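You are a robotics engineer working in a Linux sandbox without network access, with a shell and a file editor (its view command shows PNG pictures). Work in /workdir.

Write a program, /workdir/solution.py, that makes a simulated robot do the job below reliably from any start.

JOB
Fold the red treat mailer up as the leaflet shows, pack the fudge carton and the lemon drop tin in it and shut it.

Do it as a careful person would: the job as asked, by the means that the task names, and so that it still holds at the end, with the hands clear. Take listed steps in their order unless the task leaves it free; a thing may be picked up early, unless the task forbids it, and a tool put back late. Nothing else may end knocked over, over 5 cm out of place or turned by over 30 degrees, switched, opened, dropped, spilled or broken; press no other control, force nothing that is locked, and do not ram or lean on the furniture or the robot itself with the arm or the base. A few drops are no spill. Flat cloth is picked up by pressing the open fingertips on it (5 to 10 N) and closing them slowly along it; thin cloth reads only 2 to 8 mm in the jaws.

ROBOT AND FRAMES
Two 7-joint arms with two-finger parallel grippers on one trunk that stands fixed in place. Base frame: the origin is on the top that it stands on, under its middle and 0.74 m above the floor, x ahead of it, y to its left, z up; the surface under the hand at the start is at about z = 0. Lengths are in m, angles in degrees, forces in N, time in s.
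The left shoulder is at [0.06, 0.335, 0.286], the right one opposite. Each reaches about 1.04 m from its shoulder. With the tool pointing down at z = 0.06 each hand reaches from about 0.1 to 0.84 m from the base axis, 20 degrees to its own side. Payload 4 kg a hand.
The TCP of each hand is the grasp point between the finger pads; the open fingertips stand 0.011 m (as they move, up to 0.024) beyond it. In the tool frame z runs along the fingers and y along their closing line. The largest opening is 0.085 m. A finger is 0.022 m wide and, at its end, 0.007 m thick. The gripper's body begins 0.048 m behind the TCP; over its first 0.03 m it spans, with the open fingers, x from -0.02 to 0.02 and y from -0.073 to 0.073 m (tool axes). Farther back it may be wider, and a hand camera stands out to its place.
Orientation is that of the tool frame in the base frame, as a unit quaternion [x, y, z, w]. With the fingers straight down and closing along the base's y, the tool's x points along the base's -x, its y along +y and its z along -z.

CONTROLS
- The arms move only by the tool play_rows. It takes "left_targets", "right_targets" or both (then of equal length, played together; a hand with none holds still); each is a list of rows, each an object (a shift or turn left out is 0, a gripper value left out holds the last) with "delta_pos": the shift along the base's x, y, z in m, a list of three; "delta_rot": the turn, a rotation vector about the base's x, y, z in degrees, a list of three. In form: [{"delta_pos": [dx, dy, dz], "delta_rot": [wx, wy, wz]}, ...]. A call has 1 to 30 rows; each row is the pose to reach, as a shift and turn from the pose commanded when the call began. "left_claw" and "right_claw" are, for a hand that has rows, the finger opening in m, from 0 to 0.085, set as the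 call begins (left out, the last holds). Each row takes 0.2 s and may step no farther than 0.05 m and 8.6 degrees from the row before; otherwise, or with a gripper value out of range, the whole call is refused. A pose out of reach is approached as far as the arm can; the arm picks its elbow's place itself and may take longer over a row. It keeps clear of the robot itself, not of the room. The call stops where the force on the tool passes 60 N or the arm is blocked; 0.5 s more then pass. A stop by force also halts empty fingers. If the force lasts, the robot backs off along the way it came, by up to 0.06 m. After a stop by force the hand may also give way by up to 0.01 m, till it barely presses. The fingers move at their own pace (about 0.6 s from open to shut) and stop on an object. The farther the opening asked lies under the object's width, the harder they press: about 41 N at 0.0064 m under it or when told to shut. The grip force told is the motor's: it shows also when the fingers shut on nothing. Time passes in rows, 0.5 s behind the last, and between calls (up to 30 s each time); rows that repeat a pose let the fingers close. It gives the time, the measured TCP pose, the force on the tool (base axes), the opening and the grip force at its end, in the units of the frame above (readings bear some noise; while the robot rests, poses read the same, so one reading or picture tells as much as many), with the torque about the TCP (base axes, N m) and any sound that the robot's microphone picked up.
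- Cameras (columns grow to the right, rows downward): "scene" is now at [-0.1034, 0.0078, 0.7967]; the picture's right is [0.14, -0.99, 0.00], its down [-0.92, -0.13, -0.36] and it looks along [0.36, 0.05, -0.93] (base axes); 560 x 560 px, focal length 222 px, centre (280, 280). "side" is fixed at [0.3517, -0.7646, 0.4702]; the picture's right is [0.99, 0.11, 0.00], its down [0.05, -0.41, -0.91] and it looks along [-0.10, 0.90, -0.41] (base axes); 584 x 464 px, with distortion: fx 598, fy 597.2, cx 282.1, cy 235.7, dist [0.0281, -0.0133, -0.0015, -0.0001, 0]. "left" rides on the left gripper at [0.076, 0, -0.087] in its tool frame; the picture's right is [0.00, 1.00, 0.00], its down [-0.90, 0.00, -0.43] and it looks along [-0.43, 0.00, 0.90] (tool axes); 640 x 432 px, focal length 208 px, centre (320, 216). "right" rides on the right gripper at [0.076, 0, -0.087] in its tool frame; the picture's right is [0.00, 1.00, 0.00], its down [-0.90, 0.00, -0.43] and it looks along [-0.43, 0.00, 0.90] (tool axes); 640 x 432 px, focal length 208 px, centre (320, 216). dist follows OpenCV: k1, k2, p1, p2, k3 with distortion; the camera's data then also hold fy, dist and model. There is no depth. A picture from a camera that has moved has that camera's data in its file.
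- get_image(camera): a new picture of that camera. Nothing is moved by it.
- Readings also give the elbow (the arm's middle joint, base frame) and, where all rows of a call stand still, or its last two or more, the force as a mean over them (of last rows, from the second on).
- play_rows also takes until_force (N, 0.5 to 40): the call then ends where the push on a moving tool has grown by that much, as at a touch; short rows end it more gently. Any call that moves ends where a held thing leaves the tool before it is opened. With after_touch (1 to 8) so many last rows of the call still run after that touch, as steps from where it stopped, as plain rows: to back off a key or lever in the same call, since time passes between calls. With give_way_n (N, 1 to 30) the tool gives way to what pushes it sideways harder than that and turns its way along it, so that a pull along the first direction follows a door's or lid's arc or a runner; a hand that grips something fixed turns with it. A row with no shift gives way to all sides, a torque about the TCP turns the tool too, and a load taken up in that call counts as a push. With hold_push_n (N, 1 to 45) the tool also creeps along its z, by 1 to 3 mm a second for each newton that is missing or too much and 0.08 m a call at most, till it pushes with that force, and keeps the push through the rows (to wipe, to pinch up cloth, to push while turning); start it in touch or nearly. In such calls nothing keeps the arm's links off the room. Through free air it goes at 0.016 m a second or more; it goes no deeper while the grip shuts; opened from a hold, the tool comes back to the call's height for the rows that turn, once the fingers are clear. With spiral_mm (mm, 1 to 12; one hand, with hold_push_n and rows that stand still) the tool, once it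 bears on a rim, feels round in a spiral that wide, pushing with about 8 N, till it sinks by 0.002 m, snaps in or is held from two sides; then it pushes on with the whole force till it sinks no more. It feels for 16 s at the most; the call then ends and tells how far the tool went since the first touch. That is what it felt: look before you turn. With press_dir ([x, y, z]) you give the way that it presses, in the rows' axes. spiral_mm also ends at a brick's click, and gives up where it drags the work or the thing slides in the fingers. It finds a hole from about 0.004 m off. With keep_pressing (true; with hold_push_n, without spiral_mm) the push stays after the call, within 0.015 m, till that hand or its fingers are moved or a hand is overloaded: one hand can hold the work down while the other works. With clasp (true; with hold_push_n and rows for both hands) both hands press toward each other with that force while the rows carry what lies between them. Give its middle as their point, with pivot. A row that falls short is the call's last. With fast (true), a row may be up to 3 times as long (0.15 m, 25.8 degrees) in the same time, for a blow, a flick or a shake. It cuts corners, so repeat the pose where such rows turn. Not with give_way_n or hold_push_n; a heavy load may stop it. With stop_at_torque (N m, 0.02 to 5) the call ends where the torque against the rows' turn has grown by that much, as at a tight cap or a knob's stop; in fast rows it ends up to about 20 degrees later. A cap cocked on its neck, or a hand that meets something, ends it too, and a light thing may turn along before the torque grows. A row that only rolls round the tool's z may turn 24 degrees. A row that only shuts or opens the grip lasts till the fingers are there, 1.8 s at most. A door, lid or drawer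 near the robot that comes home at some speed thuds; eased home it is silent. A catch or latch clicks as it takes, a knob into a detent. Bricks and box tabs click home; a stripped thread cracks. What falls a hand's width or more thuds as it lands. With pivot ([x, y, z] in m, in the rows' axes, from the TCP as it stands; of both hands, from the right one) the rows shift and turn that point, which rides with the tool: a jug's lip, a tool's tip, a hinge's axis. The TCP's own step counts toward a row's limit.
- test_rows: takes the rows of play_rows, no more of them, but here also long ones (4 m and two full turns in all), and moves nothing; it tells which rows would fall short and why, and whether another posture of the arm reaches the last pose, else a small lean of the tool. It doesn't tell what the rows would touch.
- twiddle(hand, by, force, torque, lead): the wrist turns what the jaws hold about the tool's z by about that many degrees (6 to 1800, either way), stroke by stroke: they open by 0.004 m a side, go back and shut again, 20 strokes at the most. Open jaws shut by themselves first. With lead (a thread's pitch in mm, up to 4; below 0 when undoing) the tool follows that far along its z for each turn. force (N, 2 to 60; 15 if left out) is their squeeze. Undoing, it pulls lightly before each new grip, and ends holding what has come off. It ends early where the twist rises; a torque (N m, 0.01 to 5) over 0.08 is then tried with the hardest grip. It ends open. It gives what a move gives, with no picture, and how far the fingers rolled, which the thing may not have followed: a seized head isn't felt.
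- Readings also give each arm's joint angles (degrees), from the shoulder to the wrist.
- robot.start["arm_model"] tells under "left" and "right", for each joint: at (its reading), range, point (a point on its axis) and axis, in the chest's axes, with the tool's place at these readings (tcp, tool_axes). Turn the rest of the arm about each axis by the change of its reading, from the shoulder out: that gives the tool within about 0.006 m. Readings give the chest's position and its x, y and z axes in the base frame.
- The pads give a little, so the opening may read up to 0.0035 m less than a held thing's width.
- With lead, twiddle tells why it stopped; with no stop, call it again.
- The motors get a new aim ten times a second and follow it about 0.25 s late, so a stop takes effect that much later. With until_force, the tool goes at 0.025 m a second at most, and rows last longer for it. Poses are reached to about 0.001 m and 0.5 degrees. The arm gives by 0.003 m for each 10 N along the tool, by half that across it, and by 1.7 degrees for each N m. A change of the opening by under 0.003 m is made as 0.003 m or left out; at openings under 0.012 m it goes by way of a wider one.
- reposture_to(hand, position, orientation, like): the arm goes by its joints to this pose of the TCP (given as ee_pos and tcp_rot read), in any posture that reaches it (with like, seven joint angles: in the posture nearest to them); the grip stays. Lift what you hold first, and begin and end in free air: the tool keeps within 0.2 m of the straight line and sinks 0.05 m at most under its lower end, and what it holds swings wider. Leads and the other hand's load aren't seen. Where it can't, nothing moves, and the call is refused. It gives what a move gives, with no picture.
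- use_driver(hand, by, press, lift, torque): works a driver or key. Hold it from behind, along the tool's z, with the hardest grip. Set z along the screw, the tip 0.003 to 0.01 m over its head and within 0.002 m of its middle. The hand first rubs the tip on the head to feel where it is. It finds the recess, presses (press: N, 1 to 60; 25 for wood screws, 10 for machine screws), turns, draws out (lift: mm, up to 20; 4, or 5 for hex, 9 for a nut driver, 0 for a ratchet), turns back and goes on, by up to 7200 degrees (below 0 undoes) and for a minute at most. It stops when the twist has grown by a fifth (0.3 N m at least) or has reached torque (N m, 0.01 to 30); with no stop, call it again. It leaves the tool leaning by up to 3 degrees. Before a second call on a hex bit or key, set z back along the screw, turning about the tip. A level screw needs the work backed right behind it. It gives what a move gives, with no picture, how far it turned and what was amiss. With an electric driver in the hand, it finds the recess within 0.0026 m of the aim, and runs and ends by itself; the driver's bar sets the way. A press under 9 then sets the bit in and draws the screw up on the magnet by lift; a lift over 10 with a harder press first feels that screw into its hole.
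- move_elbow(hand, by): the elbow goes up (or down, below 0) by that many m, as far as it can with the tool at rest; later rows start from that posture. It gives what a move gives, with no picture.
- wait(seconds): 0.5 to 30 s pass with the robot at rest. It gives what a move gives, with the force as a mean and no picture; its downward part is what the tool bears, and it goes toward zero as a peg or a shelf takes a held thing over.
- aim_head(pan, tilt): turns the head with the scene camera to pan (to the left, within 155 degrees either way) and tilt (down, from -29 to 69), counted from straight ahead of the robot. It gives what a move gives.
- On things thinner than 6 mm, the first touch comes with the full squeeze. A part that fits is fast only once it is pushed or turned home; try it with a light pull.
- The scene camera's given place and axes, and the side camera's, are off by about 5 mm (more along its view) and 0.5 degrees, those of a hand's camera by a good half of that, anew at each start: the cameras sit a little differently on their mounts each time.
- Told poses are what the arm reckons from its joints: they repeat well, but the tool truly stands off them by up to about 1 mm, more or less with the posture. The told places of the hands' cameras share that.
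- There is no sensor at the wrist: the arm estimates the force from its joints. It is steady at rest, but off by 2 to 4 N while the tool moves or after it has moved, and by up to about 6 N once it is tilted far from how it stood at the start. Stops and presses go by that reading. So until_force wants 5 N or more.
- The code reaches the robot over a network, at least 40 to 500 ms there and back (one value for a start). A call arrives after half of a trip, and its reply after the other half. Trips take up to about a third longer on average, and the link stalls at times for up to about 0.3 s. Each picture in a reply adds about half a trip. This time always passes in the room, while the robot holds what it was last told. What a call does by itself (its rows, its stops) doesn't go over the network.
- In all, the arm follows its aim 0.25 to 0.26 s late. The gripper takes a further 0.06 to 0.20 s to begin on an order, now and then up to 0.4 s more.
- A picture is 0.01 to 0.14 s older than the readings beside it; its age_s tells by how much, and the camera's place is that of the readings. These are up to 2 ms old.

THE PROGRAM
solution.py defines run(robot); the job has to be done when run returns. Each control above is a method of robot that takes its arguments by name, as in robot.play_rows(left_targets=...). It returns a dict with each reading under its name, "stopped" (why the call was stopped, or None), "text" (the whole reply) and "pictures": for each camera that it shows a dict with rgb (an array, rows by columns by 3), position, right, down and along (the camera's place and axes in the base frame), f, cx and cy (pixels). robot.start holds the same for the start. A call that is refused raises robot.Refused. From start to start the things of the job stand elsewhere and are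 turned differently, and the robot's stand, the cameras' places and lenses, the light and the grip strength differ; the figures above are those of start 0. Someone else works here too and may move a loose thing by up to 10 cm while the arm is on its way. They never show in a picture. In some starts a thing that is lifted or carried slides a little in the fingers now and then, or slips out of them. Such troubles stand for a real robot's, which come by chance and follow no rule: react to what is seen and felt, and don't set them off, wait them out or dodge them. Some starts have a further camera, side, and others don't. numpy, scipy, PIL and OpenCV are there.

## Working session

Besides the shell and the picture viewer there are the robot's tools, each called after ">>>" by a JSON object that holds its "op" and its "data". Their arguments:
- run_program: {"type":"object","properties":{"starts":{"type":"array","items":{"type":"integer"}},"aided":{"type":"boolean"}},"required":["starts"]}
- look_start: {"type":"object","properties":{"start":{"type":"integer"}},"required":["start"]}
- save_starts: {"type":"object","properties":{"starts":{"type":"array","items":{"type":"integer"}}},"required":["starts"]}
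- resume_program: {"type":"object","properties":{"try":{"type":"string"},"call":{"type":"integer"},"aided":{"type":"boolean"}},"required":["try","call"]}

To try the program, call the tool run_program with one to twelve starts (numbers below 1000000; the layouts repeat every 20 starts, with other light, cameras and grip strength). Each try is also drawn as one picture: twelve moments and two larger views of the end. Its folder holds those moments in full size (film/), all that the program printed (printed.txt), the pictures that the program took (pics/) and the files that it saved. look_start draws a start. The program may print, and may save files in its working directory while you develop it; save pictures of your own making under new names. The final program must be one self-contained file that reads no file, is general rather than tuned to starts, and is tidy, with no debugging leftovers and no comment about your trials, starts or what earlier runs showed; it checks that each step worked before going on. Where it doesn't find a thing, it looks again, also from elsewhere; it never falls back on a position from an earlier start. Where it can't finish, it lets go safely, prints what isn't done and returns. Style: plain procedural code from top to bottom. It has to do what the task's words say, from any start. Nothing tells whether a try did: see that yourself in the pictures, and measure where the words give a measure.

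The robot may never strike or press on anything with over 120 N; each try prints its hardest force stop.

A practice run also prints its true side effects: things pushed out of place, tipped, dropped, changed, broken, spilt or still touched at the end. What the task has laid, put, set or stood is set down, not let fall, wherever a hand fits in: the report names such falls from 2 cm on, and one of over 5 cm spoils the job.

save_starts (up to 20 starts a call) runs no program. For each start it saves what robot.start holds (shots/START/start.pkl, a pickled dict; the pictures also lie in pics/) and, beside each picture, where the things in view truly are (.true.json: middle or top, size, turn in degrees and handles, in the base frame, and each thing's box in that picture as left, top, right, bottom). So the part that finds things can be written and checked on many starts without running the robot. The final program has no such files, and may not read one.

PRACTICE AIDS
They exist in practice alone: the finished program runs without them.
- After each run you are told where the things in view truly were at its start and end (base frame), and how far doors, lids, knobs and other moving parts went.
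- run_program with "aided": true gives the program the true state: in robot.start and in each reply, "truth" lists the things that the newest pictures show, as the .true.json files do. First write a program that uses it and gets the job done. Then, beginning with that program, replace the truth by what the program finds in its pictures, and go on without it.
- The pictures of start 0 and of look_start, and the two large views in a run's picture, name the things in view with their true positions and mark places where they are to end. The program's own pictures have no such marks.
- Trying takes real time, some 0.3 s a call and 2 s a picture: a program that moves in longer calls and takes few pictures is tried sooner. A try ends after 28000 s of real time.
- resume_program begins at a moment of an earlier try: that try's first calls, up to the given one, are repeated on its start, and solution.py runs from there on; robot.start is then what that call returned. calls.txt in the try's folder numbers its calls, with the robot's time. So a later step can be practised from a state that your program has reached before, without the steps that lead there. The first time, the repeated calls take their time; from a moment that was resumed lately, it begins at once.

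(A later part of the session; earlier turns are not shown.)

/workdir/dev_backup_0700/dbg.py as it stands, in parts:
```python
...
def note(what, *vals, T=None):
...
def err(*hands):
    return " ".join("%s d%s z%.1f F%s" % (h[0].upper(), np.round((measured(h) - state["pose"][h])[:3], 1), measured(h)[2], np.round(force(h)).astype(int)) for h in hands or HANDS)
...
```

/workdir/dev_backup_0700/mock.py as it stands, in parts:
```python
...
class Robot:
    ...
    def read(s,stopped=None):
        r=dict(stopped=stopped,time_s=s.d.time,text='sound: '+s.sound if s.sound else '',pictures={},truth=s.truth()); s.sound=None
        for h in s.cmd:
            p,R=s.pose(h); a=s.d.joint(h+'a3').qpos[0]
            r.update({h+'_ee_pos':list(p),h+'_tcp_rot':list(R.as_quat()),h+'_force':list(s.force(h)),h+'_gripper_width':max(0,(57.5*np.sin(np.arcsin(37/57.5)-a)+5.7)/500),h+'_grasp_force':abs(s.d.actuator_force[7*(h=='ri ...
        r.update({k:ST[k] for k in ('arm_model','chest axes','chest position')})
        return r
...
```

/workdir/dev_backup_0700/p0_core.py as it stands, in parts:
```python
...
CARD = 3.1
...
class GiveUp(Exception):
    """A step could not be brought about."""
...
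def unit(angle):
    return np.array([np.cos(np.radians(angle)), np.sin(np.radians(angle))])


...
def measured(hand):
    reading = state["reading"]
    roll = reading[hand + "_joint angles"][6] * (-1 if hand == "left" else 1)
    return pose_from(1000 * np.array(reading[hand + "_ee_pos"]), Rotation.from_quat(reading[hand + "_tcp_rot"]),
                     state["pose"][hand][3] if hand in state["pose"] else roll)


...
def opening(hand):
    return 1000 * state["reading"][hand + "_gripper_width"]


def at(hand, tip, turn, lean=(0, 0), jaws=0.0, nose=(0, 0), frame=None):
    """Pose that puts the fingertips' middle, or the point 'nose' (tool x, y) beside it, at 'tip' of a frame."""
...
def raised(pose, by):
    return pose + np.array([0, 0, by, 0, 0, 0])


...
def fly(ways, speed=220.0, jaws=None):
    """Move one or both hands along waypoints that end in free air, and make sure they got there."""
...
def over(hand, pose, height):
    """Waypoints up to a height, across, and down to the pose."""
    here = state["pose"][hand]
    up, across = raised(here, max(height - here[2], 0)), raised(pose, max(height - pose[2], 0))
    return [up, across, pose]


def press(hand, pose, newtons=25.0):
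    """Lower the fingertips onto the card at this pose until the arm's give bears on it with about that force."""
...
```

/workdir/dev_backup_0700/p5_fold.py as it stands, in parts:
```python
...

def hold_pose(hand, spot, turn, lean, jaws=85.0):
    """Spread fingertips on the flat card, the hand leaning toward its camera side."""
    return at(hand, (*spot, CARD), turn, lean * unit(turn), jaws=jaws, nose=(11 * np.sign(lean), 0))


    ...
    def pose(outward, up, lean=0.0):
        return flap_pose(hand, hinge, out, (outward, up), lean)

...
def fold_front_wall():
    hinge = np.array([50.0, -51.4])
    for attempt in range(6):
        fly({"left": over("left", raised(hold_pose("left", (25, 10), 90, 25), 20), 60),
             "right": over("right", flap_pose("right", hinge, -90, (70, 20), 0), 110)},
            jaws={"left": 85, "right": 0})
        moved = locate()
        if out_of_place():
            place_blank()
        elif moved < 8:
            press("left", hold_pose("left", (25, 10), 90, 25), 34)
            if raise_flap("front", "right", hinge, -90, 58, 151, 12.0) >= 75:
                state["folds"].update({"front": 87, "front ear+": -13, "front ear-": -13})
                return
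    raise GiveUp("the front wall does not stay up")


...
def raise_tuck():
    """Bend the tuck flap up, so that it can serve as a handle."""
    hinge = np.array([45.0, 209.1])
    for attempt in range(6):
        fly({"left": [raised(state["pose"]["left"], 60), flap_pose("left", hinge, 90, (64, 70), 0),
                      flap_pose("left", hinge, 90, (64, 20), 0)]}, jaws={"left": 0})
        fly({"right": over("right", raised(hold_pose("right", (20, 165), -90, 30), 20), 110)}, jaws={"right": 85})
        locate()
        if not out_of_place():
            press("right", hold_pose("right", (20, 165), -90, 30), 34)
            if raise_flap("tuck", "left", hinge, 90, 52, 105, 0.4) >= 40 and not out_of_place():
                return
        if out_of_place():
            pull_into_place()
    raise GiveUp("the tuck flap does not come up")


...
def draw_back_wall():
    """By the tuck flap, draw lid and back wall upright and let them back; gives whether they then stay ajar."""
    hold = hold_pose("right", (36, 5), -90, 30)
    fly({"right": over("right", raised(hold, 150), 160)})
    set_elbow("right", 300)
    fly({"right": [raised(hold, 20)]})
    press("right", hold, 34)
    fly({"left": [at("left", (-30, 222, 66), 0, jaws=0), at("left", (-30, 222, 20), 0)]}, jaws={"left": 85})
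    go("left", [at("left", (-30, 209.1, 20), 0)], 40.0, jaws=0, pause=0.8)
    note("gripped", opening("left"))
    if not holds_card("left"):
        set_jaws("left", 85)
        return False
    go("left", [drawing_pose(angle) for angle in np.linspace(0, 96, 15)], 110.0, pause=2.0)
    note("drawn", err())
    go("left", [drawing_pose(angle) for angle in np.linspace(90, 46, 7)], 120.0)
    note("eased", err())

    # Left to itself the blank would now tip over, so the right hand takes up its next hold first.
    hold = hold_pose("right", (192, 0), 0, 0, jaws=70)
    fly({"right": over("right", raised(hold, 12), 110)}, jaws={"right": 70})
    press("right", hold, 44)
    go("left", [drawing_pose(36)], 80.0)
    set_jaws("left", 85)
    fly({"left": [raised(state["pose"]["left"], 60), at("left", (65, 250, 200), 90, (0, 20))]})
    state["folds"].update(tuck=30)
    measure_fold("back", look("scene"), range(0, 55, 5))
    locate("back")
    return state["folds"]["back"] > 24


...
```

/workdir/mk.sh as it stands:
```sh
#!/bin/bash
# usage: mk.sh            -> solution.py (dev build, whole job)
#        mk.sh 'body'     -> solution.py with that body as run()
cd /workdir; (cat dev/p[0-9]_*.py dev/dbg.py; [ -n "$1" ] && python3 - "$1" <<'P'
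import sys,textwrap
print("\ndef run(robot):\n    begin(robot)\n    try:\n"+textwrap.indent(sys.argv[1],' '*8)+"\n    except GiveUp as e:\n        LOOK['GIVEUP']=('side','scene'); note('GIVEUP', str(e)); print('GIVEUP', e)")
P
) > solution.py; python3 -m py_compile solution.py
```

```bash
cd /workdir && cat dev/p4_place.py dev/p7_run.py; sed -n 70,110p runs/093_start673/calls.txt | cut -c1-220
```

```text
# ---------------------------------------------------------------- bringing the flat blank into place

WALLS_POSE = np.array([285.0, -105.0, 0.0])     # lid to the left: front and back wall face the two arms
SIDES_POSE = np.array([415.0, 0.0, 90.0])       # lid toward the robot: each arm faces one end
TURNING_SPOT = np.array([280.0, 0.0])           # the blank can make a full turn about here
ROBOT_FEET = np.array([[0.0, 0.0], [55.0, 0.0], [60.0, 330.0], [60.0, -330.0]])
# Pairs of inside corners of the blank's outline: a fingertip in each, and it cannot get away.
CAGES = [np.array(pair) for side in (1.0, -1.0) for pair in (
    [(137 * side, 53), (-137 * side, -53)], [(82 * side, 202), (-137 * side, -53)])]


def room_for(hand, poses):
    """Least margin to the robot's feet, the elbow's fold and the wrist's stops, up to the first pose without any."""
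    margins = []
    for pose in poses:
        parts = pose[:3] + orientation(pose).apply([(0, 0, -60), (0, 55, -60), (0, -55, -60), (85, 0, -100),
                                                    (-25, 0, -100), (0, 0, -310)])
        margin = min(np.linalg.norm(parts[:5, None, :2] - ROBOT_FEET, axis=2).min() - 72,
                     np.linalg.norm(parts[5] - SHOULDERS[hand]) - 258, 150 - abs(pose[3] - TURN_FROM[hand] - 180))
        if margin < 0:
            break
        margins.append(margin)
    return np.array(margins)


def blank_way(start):
    """Poses of the blank on its way: clear of the robot's feet, round, and on to where the walls are folded."""
    start = np.r_[start[:2], wrap(start[2])]
    turning = np.linspace(start[2], 0, int(abs(start[2]) / 6) + 2) if abs(start[2]) > 12 else []
    outline = np.vstack([panel[1] for panel in PANELS.values()])
    knots = [np.r_[TURNING_SPOT - (turned(outline, yaw).min(0) + turned(outline, yaw).max(0)) / 2, yaw] + state["shift"]
             for yaw in turning]
    knots = [start, *knots, WALLS_POSE + state["shift"]]
    if knots[1][0] > start[0] + 10:
        knots.insert(1, np.r_[knots[1][0], start[1:]])
    way = [start]
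    for a, b in zip(knots, knots[1:]):
        count = int(max(np.linalg.norm(b[:2] - a[:2]) / 22, abs(b[2] - a[2]) / 6)) + 1
        way += [a + (b - a) * (i + 1) / count for i in range(count)]
    return way


def nook_pose(hand, grip, box, gap=0.0, z=0.0):
    """Shut fingers leaning into an inside corner of the blank, 'gap' clear of both its edges."""
    corner, quarter, lean = grip
    out = np.sign(corner)
    nose = -np.round([out @ unit(quarter), out @ unit(quarter - 90)]) * (11, 7)
    pose = at(hand, (*(corner + out * (gap + 0.5)), z), quarter, -out * lean, nose=nose, frame=box)
    pose[3] = quarter + box[2]
    return pose


def best_cage(way):
    """The pair of corners, and the hands' turns in them, that takes the blank farthest along its way."""
    options = []
    for pair in CAGES + [pair[::-1] for pair in CAGES]:
        across = np.degrees(np.arctan2(*(pair[0] - pair[1])[::-1]))
        usable = way[:np.argmin([abs(wrap(box[2] + across - 90)) < 82 for box in way] + [False])]
        if len(usable) < 2:
            continue
        best = {}
        for hand, corner in zip(HANDS, pair):
            scores = []
            first = int(round((TURN_FROM[hand] - way[0][2]) / 90)) * 90
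            for quarter in range(first, first + 361, 90):
                # Leaning far along the jaws' line, the fingers' backs would rest on the card.
                for lean, cost in (((9, 9), 0), ((20, 1), 100), ((1, 10), 100)):
                    grip = corner, quarter, lean[::-1] if quarter % 180 else lean
                    margins = room_for(hand, (nook_pose(hand, grip, box) for box in usable))
                    scores.append((len(margins), np.minimum(margins, 60).sum() / max(len(margins), 1) - cost, grip))
            best[hand] = max(scores, key=lambda score: score[:2])
        options.append((min(best[hand][0] for hand in HANDS), sum(best[hand][1] for hand in HANDS),
                        {hand: best[hand][2] for hand in HANDS}))
    reach, _, grips = max(options, key=lambda option: option[:2], default=(0, 0, None))
    if reach < 2:
        raise GiveUp("the hands cannot get at the blank's corners")
    return way[:reach], grips


def shove_blank():
    """Cage the blank between two fingertips on the table and take it as far along its way as they can."""
    way, grips = best_cage(blank_way(state["box"]))

    def both(box, gap, z):
        return {hand: nook_pose(hand, grips[hand], box, gap, z) for hand in HANDS}
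    fly({hand: over(hand, pose, 90) for hand, pose in both(way[0], 10, 15).items()}, jaws=dict.fromkeys(HANDS, 0))
    if locate() > 7:
        return
    note("cage", len(way), str({h: (*g[0].astype(int).tolist(), *g[1:]) for h, g in grips.items()}), way[-1])
    steps = [both(way[0], 10, z) for z in (7, 1, -1.2)] + [both(way[0], gap, -1.2) for gap in (6, 2, 1)]
    steps += [both(box, 1, -1.2) for box in way[1:]] + [both(way[-1], gap, -1.2) for gap in (1, 0.5, 0.5, 4, 6)]
    steps += [both(way[-1], 6, z) for z in (10, 50)]
    together({hand: [step[hand] for step in steps] for hand in HANDS})
    state["box"] = way[-1]
    note("shoved", err())
    fly({hand: [pose] for hand, pose in both(way[-1], 6, 70).items()})


def place_blank():
    """Shove the blank until it lies where its walls can be folded."""
    for attempt in range(8):
        locate()
        off = state["box"] - WALLS_POSE - state["shift"]
        if np.hypot(*off[:2]) < 12 and abs(wrap(off[2])) < 4:
            state["box"][2] = wrap(state["box"][2])
            for hand in HANDS:
                set_elbow(hand, 275, lookout(hand))
            return
        shove_blank()
    raise GiveUp("the blank does not come to its place")


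# ---------------------------------------------------------------- the job

def let_go():
    """Set down an item that is still held, open the fingers a little and draw both hands back."""
    state["pose"] = {hand: measured(hand) for hand in HANDS}
    for hand in sorted(HANDS, key=holds_card):
        try:
            if opening(hand) > 30 and state["reading"][hand + "_grasp_force"] > 18:
                carry(hand, [raised(state["pose"][hand], 10 - state["pose"][hand][2])], 25.0, until_force=7)
            set_jaws(hand, min(opening(hand) + 12, 85))
            back = state["pose"][hand] + np.r_[orientation(state["pose"][hand]).apply([0, 0, -70]), 0, 0, 0]
            go(hand, [back, raised(back, max(250 - back[2], 0))], 80.0)
        except (GiveUp, state["robot"].Refused) as trouble:
            print("The %s hand could not be drawn back: %s" % (hand, trouble))


def run(robot):
    state.update(robot=robot, reading=robot.start, arms=robot.start["arm_model"], pose={}, clicks=0, shift=np.zeros(3),
                 folds={}, items={}, grips={}, mounts={camera: np.zeros(6) for camera in ("scene", *HANDS)})
    state["pose"] = {hand: measured(hand) for hand in HANDS}
    note_begin(robot)
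    to_do = ["folding the mailer up", "packing the carton and the tin", "shutting the lid"]
    try:
        view = survey()
        find_items(WIDTHS)
        side, state["shift"] = choose_side(view)
        note("side", side, state["shift"], bare_share(view, -1) * 100, bare_share(view, 1) * 100)
        park_items(side)
        place_blank()
        fold_front_wall()
        fold_back_wall()
        turn_box()
        fold_all_ears()
        fold_sides()
        del to_do[0]
        pack_items(side)
        del to_do[0]
        fold_wings(side)
        shut_lid(side)
        print("The mailer is folded, packed and shut.")
    except (GiveUp, robot.Refused) as trouble:
        note("GIVEUP", str(trouble))
        let_go()
        print("Stopped because %s. Not done: %s." % (trouble, ", ".join(to_do)))
70 110.6 s play_rows
71 111.3 s play_rows
72 115.1 s play_rows
73 118.0 s play_rows
74 119.6 s play_rows
75 120.3 s play_rows
76 120.4 s get_image
77 123.0 s play_rows
78 125.3 s reposture_to
79 127.0 s play_rows
80 128.3 s play_rows
81 131.9 s play_rows
82 133.6 s play_rows
83 139.2 s play_rows
84 141.1 s play_rows
85 142.1 s play_rows
86 146.6 s play_rows
87 148.6 s play_rows
88 150.0 s play_rows
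89 151.6 s play_rows
90 153.0 s play_rows
91 154.7 s play_rows
92 156.4 s play_rows
93 160.2 s play_rows
94 160.2 s get_image
95 160.3 s get_image
96 160.4 s get_image
97 160.5 s get_image
98 162.8 s play_rows
99 169.9 s play_rows
100 176.4 s play_rows
101 178.6 s play_rows
102 181.0 s play_rows
103 181.1 s get_image
104 181.2 s get_image
105 181.3 s get_image
106 181.4 s get_image
107 182.7 s play_rows
108 183.4 s play_rows
109 183.5 s get_image
110 183.6 s get_image
```

```bash
cd /workdir && ls runs/093_start673 | head -20; ls runs/093_start673/film; ls runs | tail -30; cat nn.py; cat rs.py; cat final.py; cat dev/mont.py
```

```text
calls.txt
film
film.png
pics
printed.txt
solution.py
00_0s.png
01_26s.png
02_41s.png
03_52s.png
04_69s.png
05_94s.png
06_100s.png
07_127s.png
08_155s.png
09_181s.png
10_183s.png
11_197s.png
083_start314
084_start303
085_start303
086_start303
087_start400
087_start421
087_start442
087_start463
087_start484
087_start505
087_start526
087_start547
087_start568
087_start589
088_start505
089_start505
090_start505
091_start505
092_start505
093_start610
093_start631
093_start652
093_start673
093_start694
093_start715
093_start736
093_start757
093_start778
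093_start799
094_start673
#!/usr/bin/env python3
# nn.py run [regex of lines] [regex of folds to keep] [tail n]
import sys,re,glob
for d in sorted(glob.glob('runs/'+sys.argv[1]+('*' if '_' not in sys.argv[1] else ''))):
    pat=sys.argv[2] if len(sys.argv)>2 else '.'; keep=sys.argv[3] if len(sys.argv)>3 else 'fw|bw|lid|tf'
    L=[l.rstrip() for l in open(d+'/notes.txt') if re.search(pat,l)]
    if len(sys.argv)>4: L=L[-int(sys.argv[4]):]
    print('==',d[5:])
    for l in L:
        l=re.sub(r' (\w+)=-?\d+',lambda m:m.group(0) if re.fullmatch(keep,m.group(1)) else '',l)
        l=re.sub(r'\s+',' ',l).replace('[ ','[').replace(' ]',']').replace(' tilt 0','').replace('-0. ','0 ').replace('. ',' ').replace('.]',']').replace('stopped in row','row')
        print(l[:230].strip())
#!/usr/bin/env python3
# rs.py run call -> python line that restores box/folds/items/mounts as of the last look before that call
import json,sys,numpy as np
L=[json.loads(l) for l in open('runs/%s/looks.jsonl'%sys.argv[1])];n=int(sys.argv[2])
l=([l for l in L if l['n']>n] or L[-1:])[0] if len(sys.argv)>3 else [l for l in L if l['n']<=n][-1]
r=lambda v:np.round(v,2).tolist()
print("recall(%r, box=np.array(%r), folds=%r, items={%s})"%({c:r(m) for c,m in l['mounts'].items()},r(l['box']),{k:r(v) for k,v in l['folds'].items()},", ".join("%r: np.array(%r)"%(k,r(v)) for k,v in l['items'].items())))
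#!/usr/bin/env python3
# builds the tidy solution.py from dev/p*.py
import glob,re
s=''.join(open(f).read() for f in sorted(glob.glob('dev/p[0-9]_*.py')))
s=''.join(l for l in s.splitlines(True) if not re.match(r'\s*(note\w*|watch)\(',l))
s=re.sub(r'\n{4,}','\n\n\n',s)
open('solution.py','w').write(s)
compile(s,'solution.py','exec')
assert not re.search(r'\b(note\w*|watch|err|say|item_error|truth)\(',s)
print(len(s.splitlines()),'lines, longest',max(map(len,s.splitlines())))
import sys,glob
from PIL import Image,ImageDraw
# usage: mont.py cols width [crop=l,t,r,b] files...
cols=int(sys.argv[1]);w=int(sys.argv[2]);fs=[];crop=None
for a in sys.argv[3:]:
    if a.startswith('crop='): crop=tuple(map(int,a[5:].split(','))) if a[5:] else None
    else: fs+=[(f,crop) for f in sorted(glob.glob(a))]
ims=[]
for f,c in fs:
    im=Image.open(f).convert('RGB')
    if c: im=im.crop(c)
    im=im.resize((w,int(im.height*w/im.width)),Image.LANCZOS)
    d=ImageDraw.Draw(im);d.rectangle((0,0,150,11),fill='black');d.text((1,0),f.split('/')[1][:3]+' '+f.split('/')[-1],fill='yellow');ims.append(im)
h=max(i.height for i in ims)
W=Image.new('RGB',(cols*w,h*((len(ims)+cols-1)//cols)))
for i,im in enumerate(ims): W.paste(im,((i%cols)*w,(i//cols)*h))
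W.save('v.png')
```

```bash
cd /workdir && cat dev/p3_items.py dev/p6_shut.py
```

```text
# ---------------------------------------------------------------- finding the things

TABLE_MIDDLE, TABLE_REACH = np.array([340.0, 0.0, 0.0]), (310, 500)
TURNS = {"mailer": range(0, 360, 6), "carton": range(0, 180, 9), "tin": (0,)}
WIDTHS = {"carton": 42.0, "tin": 51.0}


def lookout(hand, turn=0.0):
    """A pose from which the hand's camera overlooks the work."""
    side = 1 if hand == "left" else -1
    return np.array([365.0 - 35.0 * unit(turn)[0], side * 150.0, 250.0, -side * turn, 0.0, 0.0])


def holds_card(hand):
    return 1 < opening(hand) < 12 and state["reading"][hand + "_grasp_force"] > 5


def survey():
    """Find the flat blank, and from several views of it how the cameras really sit on their mounts."""
    state["reading"] = state["robot"].aim_head(pan=0, tilt=68)
    for hand in HANDS:
        set_elbow(hand, 275, lookout(hand, 180))
    views = look(*HANDS)
    for turn in (0, 150, 0):
        fly({hand: [lookout(hand, turn)] for hand in HANDS}, jaws=dict.fromkeys(HANDS, 85))
        views = look("scene", *HANDS) + views[:2]
        guess, _ = search("mailer", views[:3], TABLE_MIDDLE, TABLE_REACH, TURNS["mailer"], {})
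        state["box"], _, shares = fit("mailer", views, guess, {}, calibrate=True)
        note("survey", 100 * shares)
        if np.sort(shares)[1] > 0.65 and turn == 0:
            return views[0]
        views = views[1:]
    raise GiveUp("the flat mailer is not to be seen")


def apart(pose, other):
    """How far two poses of the mailer differ, a turn counting by what it moves the mailer's ends."""
    return np.hypot(*(pose - other)[:2]) + 2 * abs(wrap(pose[2] - other[2]))


def locate(*loose):
    """Measure the mailer's pose and the folds named; gives how far it lies from where it was thought to be."""
    expected, folds = state["box"], state["folds"]
    for attempt in range(3):
        views = look("scene", *HANDS)
        turns = TURNS["mailer"] if attempt else range(-36, 37, 6)
        found, _ = search("mailer", views[:1], expected, (130, 130), turns, folds)
        pose, bent, shares = max((fit("mailer", views, start, folds, loose) for start in (expected, found)),
                                 key=lambda result: result[2].sum() + result[2][0])
        note_located(pose, bent, loose, shares)
        if shares.max() > 0.5 or shares.sum() > 0.9:
            pose[2] = expected[2] + wrap(pose[2] - expected[2])
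            state.update(box=pose, folds=bent)
            return apart(pose, expected)
        fly({hand: [raised(state["pose"][hand], 0 if holds_card(hand) else 70)] for hand in HANDS})
    raise GiveUp("the mailer is not to be seen")


def measure_fold(name, views=None, angles=range(0, 100, 5)):
    """Note and give the angle of a fold at which the mailer's silhouette takes in the most red and the least else."""
    shapes = [sheets("mailer", state["box"], {**state["folds"], name: angle}) for angle in angles]
    scores = np.zeros(len(shapes))
    for view in views or look("scene", *HANDS):
        size = np.linalg.norm(view["place"] - np.r_[state["box"][:2], 0]) / view["f"]
        red = ((colour_map("mailer", view) > 0.8) - 0.5) * size ** 2
        scores += [np.sum(red * silhouette(red.shape, [project(view, face) for face in faces(view, shape)]))
                   for shape in shapes]
    state["folds"][name] = angles[scores.argmax()]
    note_fold(name, scores)
    return state["folds"][name]


def check_fold(name):
    """Measure a fold from the head, and once more if the mailer turns out to have slid under the holding hand."""
    views = look("scene")
    measure_fold(name, views)
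    found, _ = search("mailer", views, state["box"], (130, 130), range(-36, 37, 6), state["folds"])
    if apart(found, state["box"]) > 10:
        locate(name)
        measure_fold(name, look("scene"))
    return state["folds"][name]


def find_items(names, hands=HANDS):
    """From above, note where the items lie; the hands look from elsewhere if one of them is not to be seen."""
    for turn, out in ((0, 1.0), (-70, 1.6), (80, 1.2)):
        fly({hand: over(hand, lookout(hand, turn) * (1, out, 1, 1, 1, 1), 250) for hand in hands})
        views = look("scene", *HANDS)
        found = {name: search(name, views, TABLE_MIDDLE, TABLE_REACH, TURNS[name], {}) for name in names}
        state["items"].update({name: place for name, (place, score) in found.items() if score > 0.45})
        note("items", *(x for n, (p, s) in found.items() for x in (n, 100 * s, item_error(n, p))))
        names = [name for name, (place, score) in found.items() if score <= 0.45]
        if not names:
            return
    raise GiveUp("the %s is not to be seen" % names[0])


def item_near(view, name, around, reach=115):
    """An item's exact place in a hand's view, or None if it is not there."""
    place, score = search(name, [view], around, (reach, reach), TURNS[name.split()[-1]], {})
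    exact, _, shares = fit("ring" if name == "tin" else name, [view], place, {})
    note("near", name, 100 * score, 100 * shares, item_error(name, place), item_error(name, exact))
    return None if score < 0.3 else exact if shares[0] > 0.35 else place


def seen_from_box(place):
    """A place on the table in the mailer's frame."""
    return np.r_[turned((place - state["box"])[:2], -state["box"][2]), place[2] - state["box"][2]]


def hemmed_in(name):
    """Whether an item lies so near the standing box that a hand cannot get at it."""
    return bool(state["folds"]) and (np.abs(seen_from_box(state["items"][name])[:2]) < (170, 130)).all()


def bare_share(view, side):
    """How much of the table beside the work, on that side of the robot, is bare."""
    def hues(points):
        colours = sample(view["rgb"], project(view, np.c_[points, np.zeros(len(points))])[None])[0] + 1
        return colours[:, 1:] / colours[:, :1]
    table = np.median(hues(state["box"][:2] + turned(245 * CIRCLE + (0, 39), state["box"][2])), axis=0)
    lane = hues(np.array([(x, side * y) for x in range(300, 490, 10) for y in range(270, 360, 10)], float))
    return np.mean((np.abs(lane - table).max(1) < 0.15)[lane[:, 0] > 0.45].tolist() + [True])


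def choose_side(view):
    """The side of the robot where the items will wait, and how far to shift the work away from anything near."""
    for side in (1, -1):
        if bare_share(view, -side) < 0.4:
            return side, np.array([30.0, 60.0 * side, 0.0])
    return 1 if sum(place[1] for place in state["items"].values()) > 100 else -1, np.zeros(3)


# ---------------------------------------------------------------- picking up the items

def item_pose(hand, name, place, turn, pitch, roll=0.0):
    """Jaws astride an item on the table, the hand leaning toward its camera side and across that."""
    level = 3 + 11 * unit(pitch)[1] + 28 * abs(unit(roll)[1])
    return at(hand, (0, 0, level), turn, turned((pitch, roll), turn), WIDTHS[name], frame=(*place[:2], 0))


def reach_for(hand, name, place):
    """The hand's turn, pitch and roll at an item: it leans away from its shoulder as far as the arm needs."""
    bearing = np.degrees(np.arctan2(*(place[:2] - SHOULDERS[hand][:2])[::-1]))
    along = bearing / 2 + wrap(2 * place[2] - bearing) / 2
    turns = [bearing] if name == "tin" else [along, along - 180 * np.sign(along - bearing)]

    def room(grip):
        pose = item_pose(hand, name, place, *grip)
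        wrist = pose[:3] + orientation(pose).apply([0, 0, -310])
        return min(np.linalg.norm(wrist - SHOULDERS[hand]) - 272, wrist[0] - 60, 0)
    return max(((turn, pitch, 0.8 * max(pitch - 30, 0) * unit(bearing - turn)[1])
                for turn in turns for pitch in range(0, 43, 3)), key=room)


def pick(hand, name):
    """Grip an item where the hand's own camera sees it; gives the hand's pitch, or None if the box is in the way."""
    for attempt in range(6):
        if hemmed_in(name):
            return None
        place = state["items"][name]
        turn, pitch, roll = reach_for(hand, name, place)
        hover = raised(item_pose(hand, name, place, turn, pitch, roll), 50)
        fly({hand: over(hand, hover, 120)}, jaws={hand: 80})
        seen = item_near(*look(hand), name, place)
        if seen is None:
            find_items([name], [hand])
            continue
        state["items"][name], spin = seen, wrap(2 * (seen[2] - turn)) / 2 * (name == "carton")
        if np.linalg.norm(seen[:2] - place[:2]) > 20 or abs(spin) > 20:
            continue
        pose = item_pose(hand, name, seen, turn + spin, pitch, roll)
        pose[3] = hover[3] + spin
        fly({hand: [raised(pose, 20)]}, 100.0)
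        if go(hand, [pose], 25.0, until_force=15):
            set_jaws(hand, 0, 0.6)
            note("picked", opening(hand), pitch, roll, err(hand))
            if 12 < opening(hand) < WIDTHS[name] + 5:
                return pitch
            set_jaws(hand, 80)
    raise GiveUp("the %s does not come into the fingers" % name)


def carry(hand, way, speed=200.0, **options):
    """Take what the hand holds along waypoints; False if it has slipped out."""
    done = play({hand: in_rows(state["pose"][hand], way, speed)}, {}, carrying=True, **options)
    held = "left the tool" not in (state["reading"]["stopped"] or "") and opening(hand) > 12
    if held and not done and not options:
        raise Stopped("the %s hand was stopped: %s" % (hand, state["reading"]["stopped"]))
    return held


def set_down(hand, name, way, pose):
    """Carry the held item along a way, lower it to a pose until it touches, and let go; False if it slipped out."""
    held = carry(hand, way + [raised(pose, 12)]) and carry(hand, [raised(pose, -4)], 20.0, until_force=9)
    here = state["pose"][hand]
    state["items"][name] = (here[:3] + orientation(here).apply([0, 0, 14])) * (1, 1, 0) + (0, 0, here[3])
    note("lowered" if held else "SLIPPED", err(hand))
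    go(hand, [raised(here, 2)], 20.0, jaws=WIDTHS[name] + 6, pause=0.4)
    return held


def parking_spot(name, lane):
    """A spot in the lane that is clear of the other item and of the blank."""
    other = state["items"]["tin" if name == "carton" else "carton"][:2]
    blank = np.vstack([points[:, :2] for points, _ in sheets("mailer", state["box"], {})])
    places = (440, 465, 335, 310) if name == "carton" else (335, 310, 440, 465, 280, 490)
    spots = [np.array([x, lane + np.sign(lane) * out, 0]) for out in (0, 40) for x in places]
    return max(spots, key=lambda spot: min(np.linalg.norm(spot[:2] - other) - 92,
                                           np.linalg.norm(spot[:2] - blank, axis=1).min() - 55, 0))


def park_items(side):
    """Set the items aside, out of the way of the folding and near the hand that will pack them."""
    hand, lane = hand_at(side), side * 320.0 + 0.7 * state["shift"][1]
    for attempt in range(10):
        astray = [name for name, (x, y, _) in state["items"].items() if side * (y - lane) < -20 or not 265 < x < 505]
        if not astray:
            return
        name = astray[0]
        if side * state["items"][name][1] < 50:
            fly({hand_at(-side): [np.array([370.0, state["items"][name][1] - 210 * side, 330.0, 0.0, 0.0, 0.0])]})
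        pitch, spot = pick(hand, name), parking_spot(name, lane)
        pose = item_pose(hand, name, spot, reach_for(hand, name, spot)[0], pitch)
        up, across, _ = over(hand, pose, pose[2] + 28)
        set_down(hand, name, [up, up + (across - up) * (0.4, 0.4, 0, 0, 0, 0), across], pose)
        find_items(WIDTHS)
    raise GiveUp("the items cannot be set aside")


# ---------------------------------------------------------------- packing

# Where each item is to lie along the box, toward the packing hand's end, and the marks it has to keep between.
BERTHS = {"carton": (27.0, -23.5, 77.5), "tin": (-49.5, -77.5, -16.0)}


def sweep_rim(side):
    """Push an item that has fallen onto that end's wall off it, and its raised end down to the floor."""
    hand = hand_at(side)
    way = [side_pose(side, x, z, 0, 22, y=15) for x, z in ((135, 115), (135, 67), (66, 67), (66, 24))]
    fly({hand: over(hand, way[0], 150)}, jaws={hand: 0})
    move_lid(-side, 89.5, 90)
    for pose in way[1:]:
        go(hand, [pose], 25.0, until_force=10)
        note("swept", err(hand))
    fly({hand: [raised(state["pose"][hand], 80)]})


def put_in(side, name):
    """That end's hand fetches an item and sets it down in the box, while the other bends the lid out of its way."""
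    hand, x = hand_at(side), side * BERTHS[name][0]
    while hemmed_in(name):
        if side * (state["box"] - state["shift"])[1] < -60:
            raise GiveUp("the %s lies too near the box to be picked up" % name)
        slide_box(-side, state["box"] - state["shift"] - (0, 60 * side, 0))
    move_lid(-side, 89.5, 64, 1)
    pitch = pick(hand, name)
    if pitch is not None:
        way = [at(hand, (along, 1, z), 90 - 90 * side, (pitch * side, 0), jaws=WIDTHS[name])
               for along, z in ((175 * side, 40), (160 * side, 108), (x, 108), (x, 30), (x, 8 + pitch / 5))]
        if not set_down(hand, name, [raised(state["pose"][hand], 30)] + way[:-1], way[-1]) and hemmed_in(name):
            sweep_rim(side)


def items_in_box(side):
    """From above, the places of the items that lie in the box, in its frame."""
    hand = hand_at(side)
    fly({hand: over(hand, at(hand, (15 * side, -30, 160), -90), 184)})
    move_lid(-side, 89.5, 90)
    locate()
    view, = look(hand)
    seen = {name: item_near(view, "packed " + name, state["box"], 62) for name in BERTHS}
    places = {name: seen_from_box(place) for name, place in seen.items() if place is not None}
    note("in box", *places.values())
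    return {name: place for name, place in places.items() if (np.abs(place[:2]) < (84, 48)).all()}


def out_of_berth(side, name, place):
    """How far an item at this place reaches into the other's berth or under the lid's flaps to come."""
    along, across = ((place[:2] + turned(ITEMS[name][0], place[2])) * (side, 1)).T
    return max(BERTHS[name][1] - along.min(), along.max() - BERTHS[name][2], -43 - across.min())


def drag_item(side, name, place):
    """Shift an item in the box to its berth by pressing the fingertips on its top."""
    hand, give = hand_at(side), 2.0
    shift = np.array([side * BERTHS[name][0] - place[0], max(-place[1], 0)])

    def on_top(z):
        return at(hand, (place[0], np.clip(place[1] - 5, -15, 4), z), 90 - 90 * side)
    move_lid(-side, 89.5, 64, 1)
    fly({hand: [on_top(150), on_top(70)]}, jaws={hand: 0})
    go(hand, [on_top(12)], 25.0, until_force=8)
    start = raised(state["pose"][hand], -2.5)
    end = start + np.r_[turned(shift * (1 + give / np.linalg.norm(shift)), state["box"][2]), 0, 0, 0, 0]
    go(hand, [start, end], 15.0, pause=0.4)
    note("dragged", shift, err(hand))
    fly({hand: [raised(end, 50)]}, 60.0)


def pack_items(side):
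    hand, places, tried = hand_at(side), {}, set()
    hold_lid(-side, 89.5, 90)
    fly({hand: [outside(side, -20, 100, 0, 170)]})
    slide_box(-side, SIDES_POSE + (0, 50 * side, 25 * side))
    for attempt in range(14):
        astray = {name: out_of_berth(side, name, place) - 0.25 * attempt for name, place in places.items()}
        missing = [name for name in BERTHS if name not in places]
        if max(astray.values(), default=0) > 0:
            name = max(astray, key=astray.get)
            drag_item(side, name, places[name])
        elif missing:
            if missing[0] in tried:
                find_items(missing[:1], [hand])
            tried.add(missing[0])
            put_in(side, missing[0])
        else:
            fly({hand: over(hand, outside(side, -20, 100, 10, 170), 150)})
            return
        places = items_in_box(side)
    raise GiveUp("the items do not come to lie flat in the box")


# ---------------------------------------------------------------- the lid's wings

LID_HINGE = np.array([51.4, 59.6])


def wing_pose(side, angle, clear=0.0):
    """Shut fingers on the outer face of a lid wing that is folded by this angle."""
    lean = (np.interp(angle, [30, 110], [35, 50]) * side, np.interp(angle, [0, 110], [0, -22]))
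    along, normal = np.r_[unit(-angle) * (side, 1), 0], np.r_[unit(90 - angle) * (side, 1), 0]
    facing = orientation([0, 0, 0, 90 - 90 * side, *lean]).inv().apply(normal)
    thick = max(np.abs(facing[:2]) @ (11, 7), np.abs(facing[:2]) @ (10, 12) + 6.5 * facing[2])
    spot = np.interp(angle, [40, 100, 150], [36, 27, 32]) * along + (thick + CARD / 2 + clear) * normal
    return at(hand_at(side), spot + (82.0 * side, 51.4, 103), 90 - 90 * side, lean)


def fold_wing(side):
    """Sweep the wing round, well past square, so that it springs back to square; the other hand holds the lid."""
    hand, name = hand_at(side), "wing" + MARKS[side]
    for attempt in range(3):
        move_lid(-side, 89.5, 90, 4)
        fly({hand: [outside(side, 30, 106, 30, 165), outside(side, 78, 106, 30, 165), wing_pose(side, 0, 16)]},
            jaws={hand: 0})
        go(hand, [wing_pose(side, angle) for angle in np.linspace(0, 162, 14)], 70.0, pause=3.0)
        note("wing", err(hand))
        fly({hand: [wing_pose(side, 130), wing_pose(side, 105), wing_pose(side, 80, 8),
                    outside(side, 20, 106, 30, 165)]}, 150.0)
        move_lid(-side, 89.5, 90)
        if measure_fold(name, look("scene"), (0, 30, 90)) == 90:
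            return
        locate()
    raise GiveUp("a wing of the lid does not stay folded in")


def straighten_tuck(side):
    """Push the tuck flap upright, out of the way of a grip on the lid from above."""
    hand = hand_at(side)
    way = [at(hand, (15 * side, *(LID_HINGE + (-9, 99.7) + 36 * unit(angle))), 90 - 90 * side, (20 * side, -35))
           for angle in (180, 150, 120, 100, 82)]
    fly({hand: [outside(side, -35, 165, 25, 150), way[0]]})
    go(hand, way, 60.0, pause=1.0)
    fly({hand: way[2::-2]})
    state["folds"]["tuck"] = 25
    note("straight")


def fold_wings(side):
    slide_box(-side, SIDES_POSE + (0, -20 * side, 0))
    fold_wing(side)
    straighten_tuck(side)
    hold_lid(side, 89.5, 90, TOP)
    let_lid_go(-side)
    slide_box(side, SIDES_POSE + (0, 20 * side, 0))
    fold_wing(-side)


# ---------------------------------------------------------------- shutting

def tuck_pose(hand, lid, fold, reach):
    """Shut fingers on the tuck flap, 'reach' from its crease; the lid stands at 90 and is shut at 180."""
    spot = LID_HINGE + 99.7 * unit(lid) + CARD / 2 * unit(lid + fold - 90) + reach * unit(lid + fold)
    return at(hand, (0, *spot), -90, (0, -np.interp(fold, [30, 100], [28, 42])), nose=(-11, 0))


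def hinge_pose(side, lean, away=0.0):
    """Shut fingers against the back wall; as the hand rocks forward, its knuckle takes the lid down."""
    y = np.interp(lean, [0, 30], [52.5, 54.0]) + away + 21 * np.tan(np.radians(max(-lean, 0)))
    tip = np.array([y, 40.0]) - 6.5 * unit(90 - lean)
    return at(hand_at(side), (0, *tip), 90 - 90 * side, (0, lean), nose=(0, 11.8 * side))


def press_lid_home(hand):
    """Press on the lid's front edge until the flaps have settled, and draw the hand back."""
    pose = at(hand, (0, -47, 60.5), -90)
    if go(hand, [raised(pose, 3)], 25.0, until_force=20) and press(hand, pose, 12):
        go(hand, [state["pose"][hand]], pause=6.0)
    note("home", err())
    fly({hand: [at(hand, (0, -47, 110), -90), at(hand, (0, -140, 190), -90), lookout(hand)]})


def lower_lid(side):
    """That end's hand backs the box and lowers the lid while the other guides the tuck flap in."""
    back, front = hand_at(side), hand_at(-side)

    def before(y, z, lean=42):
        return at(front, (0, y, z), -90, (0, -lean), nose=(-11, 0))
    fly({back: [at(back, (50 * side, 150, 215), 90 - 90 * side, (10 * side, 25)), raised(hinge_pose(side, 38, 45), 50),
                hinge_pose(side, 38, 12)],
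         front: [before(-130, 200, 20), before(-95, 80), before(-66, 44)]}, jaws={back: 0, front: 0})
    together({back: [hinge_pose(side, 38, away) for away in (8, 4, 0)],
              front: [before(y, 44) for y in (-62, -58, -54)]})
    note("backed", err())
    go(back, [hinge_pose(side, lean) for lean in (28, 18, 8, 0, -6, -13)], 50.0)
    note("lowered", err())

    # The tuck flap is bent under until its edge hangs inside the front wall, and then goes down with the lid.
    way = [tuck_pose(front, 142, fold, 40) for fold in (10, 30, 50, 65, 80, 95, 108, 120)]
    fly({front: [before(-100, 60), before(-115, 150, 30), raised(way[0], 15)]})
    go(front, way, 50.0)
    note("guided", err())
    steps = (-17, 146, 120, 37), (-21, 150, 119, 33), (-25, 154, 117, 27), (-28, 157, 114, 23), (-28, 157, 114, 23)
    together({back: [hinge_pose(side, step[0]) for step in steps],
              front: [tuck_pose(front, *step[1:]) for step in steps]})
    note("entered", err())

    fly({front: [before(-62, 80), before(-66, 112), before(-40, 114)]}, 120.0)
    go(front, [before(-36, 98)], 40.0)
    together({front: in_rows(state["pose"][front], [before(-37, 88, 30), at(front, (0, -47, 72), -90)], 100.0, 10),
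              back: [hinge_pose(side, lean) for lean in np.linspace(-26, 20, 10)]})
    press_lid_home(front)
    fly({back: [hinge_pose(side, 20, 20), at(back, (0, 150, 170), 90 - 90 * side, (0, 10)), lookout(back)]})


def shut_lid(side):
    """Turn the box so that one arm is behind it and one before it, and shut it."""
    fly({hand_at(-side): [outside(-side, 0, 235, 0, 160)]})
    slide_box(side, np.array([395.0, 15 * side, 90 - 90 * side]))
    move_lid(side, 89.5, 97)
    let_lid_go(side)
    state["folds"].update(lid=0, tuck=20)
    for attempt in range(4):
        if state["folds"]["lid"] < 65:
            locate("lid", "tuck")
            lower_lid(side)
        else:
            locate("lid")
            fly({hand_at(-side): [at(hand_at(-side), (0, -47, 110), -90)]})
            press_lid_home(hand_at(-side))
        state["folds"].update(tuck=90)
        if measure_fold("lid", angles=range(0, 96, 3)) >= 86:
            return
        state["folds"].update(tuck=90 if state["folds"]["lid"] >= 65 else 60)
    raise GiveUp("the lid does not stay shut")
```

```bash
cd /workdir && ./mk.sh "$(cat r673.txt | sed 's/ #.*//')
for jaws in (70, 70, 56, 80, 85):
    hold = hold_pose('right', (192, 0), 0, 0, jaws=jaws)
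    fly({'right': [raised(hold, 12)]}, jaws={'right': jaws}); set_jaws('right', jaws)
    f0 = force('right')[2]; out = []
    for d in (0, 4, 7, 10, 12, 14, 16):
        go('right', [raised(hold, -d)], 60.0)
        out.append('%d:%.0fN/%.1f/g%.0f/z%.1f' % (d, force('right')[2] - f0, opening('right'), state['reading']['right_grasp_force'], (measured('right') - hold)[2]))
        if force('right')[2] - f0 > 50: break
    note('jaws', jaws, ' '.join(out))
    look('right')
fly({'right': [raised(hold, 12)]})"
```

```text
(no output)
```

>>> {"op": "resume_program", "data": {"try": "093_start673", "call": 86}}

```text
start 673: the program ran to its end; ended at 191 s after 53 calls; force stops 0; side effects: treat box flap is still touched; picture: runs/095_start673/film.png
truly, at the start (base frame, m): red treat mailer middle [0.36, -0.087, 0.002], turned -29.0 degrees; fudge carton middle [0.44, -0.376, 0.009], turned -93.0 degrees; red treat mailer inside top [0.362, -0.084, 0.003], turned -29.0 degrees; lemon drop tin middle [0.256, -0.338, 0.009], turned -63.0 degrees; red treat mailer back wall middle [0.399, -0.017, 0.002], turned to -0.0 degrees (shut 90.0, open 0.0); red treat mailer lid middle [0.438, 0.052, 0.002], turned to -0.0 degrees (shut 90.0, open 0.0); red treat mailer left back ear middle [0.3, 0.037, 0.002], turned to 0.0 degrees (shut 90.0, open 0.0); red treat mailer left lid wing middle [0.348, 0.103, 0.002], turned to 0.0 degrees (shut 90.0, open 0.0); red treat mailer left outer wall middle [0.253, -0.027, 0.002], turned to -0.0 degrees (shut 90.0, open 0.0); red treat mailer right back ear middle [0.497, -0.073, 0.002], turned to 0.0 degrees (shut 90.0, open 0.0); red treat mailer left wall top middle [0.225, -0.011, 0.002], turned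 to -0.0 degrees (shut 90.0, open 0.0); red treat mailer right lid wing middle [0.528, 0.002, 0.002], turned to 0.0 degrees (shut 90.0, open 0.0); red treat mailer tuck flap middle [0.475, 0.118, 0.002], turned to -0.0 degrees (shut 90.0, open 0.0); red treat mailer front wall middle [0.321, -0.157, 0.002], turned to 0.0 degrees (shut 90.0, open 0.0); red treat mailer right outer wall middle [0.467, -0.147, 0.002], turned to -0.0 degrees (shut 90.0, open 0.0); red treat mailer left inner wall middle [0.197, 0.004, 0.002], turned to -0.0 degrees (shut 90.0, open 0.0)
truly, at the end (base frame, m): red treat mailer middle [0.288, -0.103, 0.002], turned -2.0 degrees; fudge carton middle [0.44, -0.376, 0.009], turned -93.0 degrees; red treat mailer inside top [0.288, -0.099, 0.003], turned -2.0 degrees; lemon drop tin middle [0.335, -0.32, 0.009], turned -59.0 degrees; red treat mailer right inner wall middle [0.475, -0.109, 0.002], turned to 0.4 degrees (shut 90.0, open 0.0); red treat mailer tuck flap middle [0.293, 0.058, 0.14], turned to 45.8 degrees (shut 90.0, open 0.0); red treat mailer right wall top middle [0.443, -0.108, 0.002], turned to -0.4 degrees (shut 90.0, open 0.0); red treat mailer right outer wall middle [0.411, -0.107, 0.002], turned to 0.1 degrees (shut 90.0, open 0.0); red treat mailer lid middle [0.292, 0.025, 0.078], turned to 1.9 degrees (shut 90.0, open 0.0); red treat mailer right front ear middle [0.398, -0.164, 0.029], turned to -12.8 degrees (shut 90.0, open 0.0); red treat mailer right back ear middle [0.403, -0.035, 0.021], turned to 0.1 degrees (shut 90.0, open 0.0); red treat mailer left lid wing middle [0.189, 0.028, 0.078], turned to 0.1 degrees (shut 90.0, open 0.0); red treat mailer right lid wing middle [0.395, 0.022, 0.078], turned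 to 0.3 degrees (shut 90.0, open 0.0); red treat mailer back wall middle [0.291, -0.031, 0.022], turned to 44.4 degrees (shut 90.0, open 0.0); red treat mailer left back ear middle [0.178, -0.028, 0.021], turned to 0.1 degrees (shut 90.0, open 0.0); red treat mailer front wall middle [0.287, -0.156, 0.03], turned to 86.9 degrees (shut 90.0, open 0.0)
truly, parts that move: red treat mailer back wall turns from 90 (shut) to 0 (open) degrees: -0 at the start, -0 to 91.2 on the way, 44.4 at the end; red treat mailer lid turns from 90 (shut) to 0 (open) degrees: -0 at the start, -0 to 7.4 on the way, 1.9 at the end; red treat mailer left back ear turns from 90 (shut) to 0 (open) degrees: 0 at the start, 0 to 0.1 on the way, 0.1 at the end; red treat mailer left lid wing turns from 90 (shut) to 0 (open) degrees: 0 at the start, 0 to 0.2 on the way, 0.1 at the end; red treat mailer left outer wall turns from 90 (shut) to 0 (open) degrees: -0 at the start, -0 to -0 on the way, 0 at the end; red treat mailer right back ear turns from 90 (shut) to 0 (open) degrees: 0 at the start, 0 to 0.1 on the way, 0.1 at the end; red treat mailer left wall top turns from 90 (shut) to 0 (open) degrees: -0 at the start, -0 to -0 on the way, -0 at the end; red treat mailer right lid wing turns from 90 (shut) to 0 (open) degrees: 0 at the start, 0 to 0.3 on the way, 0.3 at the end
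```

```bash
cd /workdir && cat runs/095_start673/notes.txt
```

```text
 155 #9 jaws 70 0:1N/70.4/g0/z-0.1 4:9N/70.7/g2/z-0.6 7:17N/62.1/g6/z1.8 10:20N/68.9/g8/z-0.2 12:24N/69.2/g9/z-0.4 14:27N/69.5/g11/z-0.5 16:32N/70.0/g12/z-0.7
     > #11 stopped in row 1 (right hand): the held thing left the tool; the commanded pose  
 164 #20 jaws 70 0:-1N/70.0/g0/z0.0 4:6N/70.4/g2/z-0.5 7:11N/71.2/g5/z-0.8 10:17N/72.1/g8/z-1.4 12:22N/71.6/g11/z-1.3 14:25N/72.1/g12/z-1.5 16:28N/72.1/g12/z-1.6
     > #22 stopped in row 1 (right hand): the held thing left the tool; the commanded pose  
 173 #31 jaws 56 0:1N/56.4/g0/z0.1 4:10N/56.8/g2/z-0.6 7:8N/58.8/g10/z-0.6 10:18N/56.4/g5/z-0.5 12:22N/56.8/g6/z-0.7 14:26N/57.1/g8/z-0.8 16:30N/57.6/g9/z-1.0
 183 #41 jaws 80 0:1N/80.8/g0/z-0.2 4:6N/81.3/g2/z-0.7 7:16N/81.9/g14/z-1.2 10:18N/80.1/g8/z-0.5 12:30N/76.0/g22/z0.9 14:23N/81.6/g12/z-1.7 16:27N/81.3/g14/z-1.7
 190 #51 jaws 85 0:2N/85.2/g1/z-0.1 4:9N/85.7/g0/z-0.6 7:14N/85.7/g1/z-1.0 10:20N/85.7/g2/z-1.1 12:24N/85.7/g2/z-1.3 14:28N/86.0/g3/z-1.3 16:32N/86.0/g3/z-1.2
```

```bash
cd /workdir && python3 - <<'P'
import re
p='dev/p5_fold.py'; s=open(p).read()
s=s.replace('''def hold_pose(hand, spot, turn, lean, jaws=85.0):
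    """Spread fingertips on the flat card, the hand leaning toward its camera side."""
    return at(hand, (*spot, CARD), turn, lean * unit(turn), jaws=jaws, nose=(11 * np.sign(lean), 0))
''','''def hold_pose(hand, spot, turn, lean):
    """Fingertips on the flat card, wide open so that they rest on their stops, the hand leaning to its camera side."""
    return at(hand, (*spot, CARD), turn, lean * unit(turn), jaws=85, nose=(11, 0))


def hold_down(hand, pose, newtons=34.0):
    """Pin the blank to the table; fingertips that have curled in under the load are lifted and set down anew."""
    for attempt in range(3):
        pressed = press(hand, pose, newtons)
        note("held", pressed, (measured(hand) - pose)[2], opening(hand), err(hand))
        if pressed and measured(hand)[2] > pose[2] - 7:
            return
        fly({hand: [raised(pose, 15)]}, 60.0)
    raise GiveUp("the %s hand cannot hold the blank down" % hand)
''')
s=s.replace('''press("left", hold_pose("left", (25, 10), 90, 25), 34)''','''hold_down("left", hold_pose("left", (25, 10), 90, 25))''')
s=s.replace('''press("right", hold_pose("right", (20, 165), -90, 30), 34)''','''hold_down("right", hold_pose("right", (20, 165), -90, 30))''')
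s=s.replace('''    press("right", hold, 34)''','''    hold_down("right", hold)''')
s=s.replace('''    hold = hold_pose("right", (192, 0), 0, 0, jaws=70)
    fly({"right": over("right", raised(hold, 12), 110)}, jaws={"right": 70})
    press("right", hold, 44)
''','''    hold = hold_pose("right", (184, 0), -25, 12)
    fly({"right": over("right", raised(hold, 12), 110)})
    hold_down("right", hold, 40)
''')
open(p,'w').write(s)
P
grep -n "hold_pose\|hold_down" dev/p*.py
./mk.sh "$(cat r673.txt | sed 's/ #.*//')
hold = hold_pose('right', (184, 0), -25, 12)
fly({'right': [raised(hold, 12)]}, jaws={'right': 85})
hold_down('right', hold, 40)
look('right')
go('left', [drawing_pose(36)], 80.0)
set_jaws('left', 85)
fly({'left': [raised(state['pose']['left'], 60), at('left', (65, 250, 200), 90, (0, 20))]})
state['folds'].update(tuck=30)
measure_fold('back', look('scene'), range(0, 55, 5))
locate('back')
hinge = np.array([76.0, 51.4])
fly({'left': [flap_pose('left', hinge, 90, (190, 90), 40), flap_pose('left', hinge, 90, (125, 30), 54)]}, jaws={'left': 0})
way = [behind_flap('left', hinge, 90, 58, angle, np.interp(angle, [80, 137], [54, 35])) for angle in np.linspace(45, 144, 12)]
go('left', way, 70.0, pause=10.0)
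note('swung', err(), opening('right'))
look('right', 'scene')
fly({'left': way[-3:3:-2] + [flap_pose('left', hinge, 90, (95, 70), 45)]}, 120.0)
state['folds'].update(back=80)
check_fold('back')
locate('back')
look('right')
"
```

```text
dev/p5_fold.py:10:def hold_pose(hand, spot, turn, lean):
dev/p5_fold.py:15:def hold_down(hand, pose, newtons=34.0):
dev/p5_fold.py:81:        fly({"left": over("left", raised(hold_pose("left", (25, 10), 90, 25), 20), 60),
dev/p5_fold.py:88:            hold_down("left", hold_pose("left", (25, 10), 90, 25))
dev/p5_fold.py:109:        fly({"right": over("right", raised(hold_pose("right", (20, 165), -90, 30), 20), 110)}, jaws={"right": 85})
dev/p5_fold.py:112:            hold_down("right", hold_pose("right", (20, 165), -90, 30))
dev/p5_fold.py:130:    hold = hold_pose("right", (36, 5), -90, 30)
dev/p5_fold.py:134:    hold_down("right", hold)
dev/p5_fold.py:147:    hold = hold_pose("right", (184, 0), -25, 12)
dev/p5_fold.py:149:    hold_down("right", hold, 40)
```

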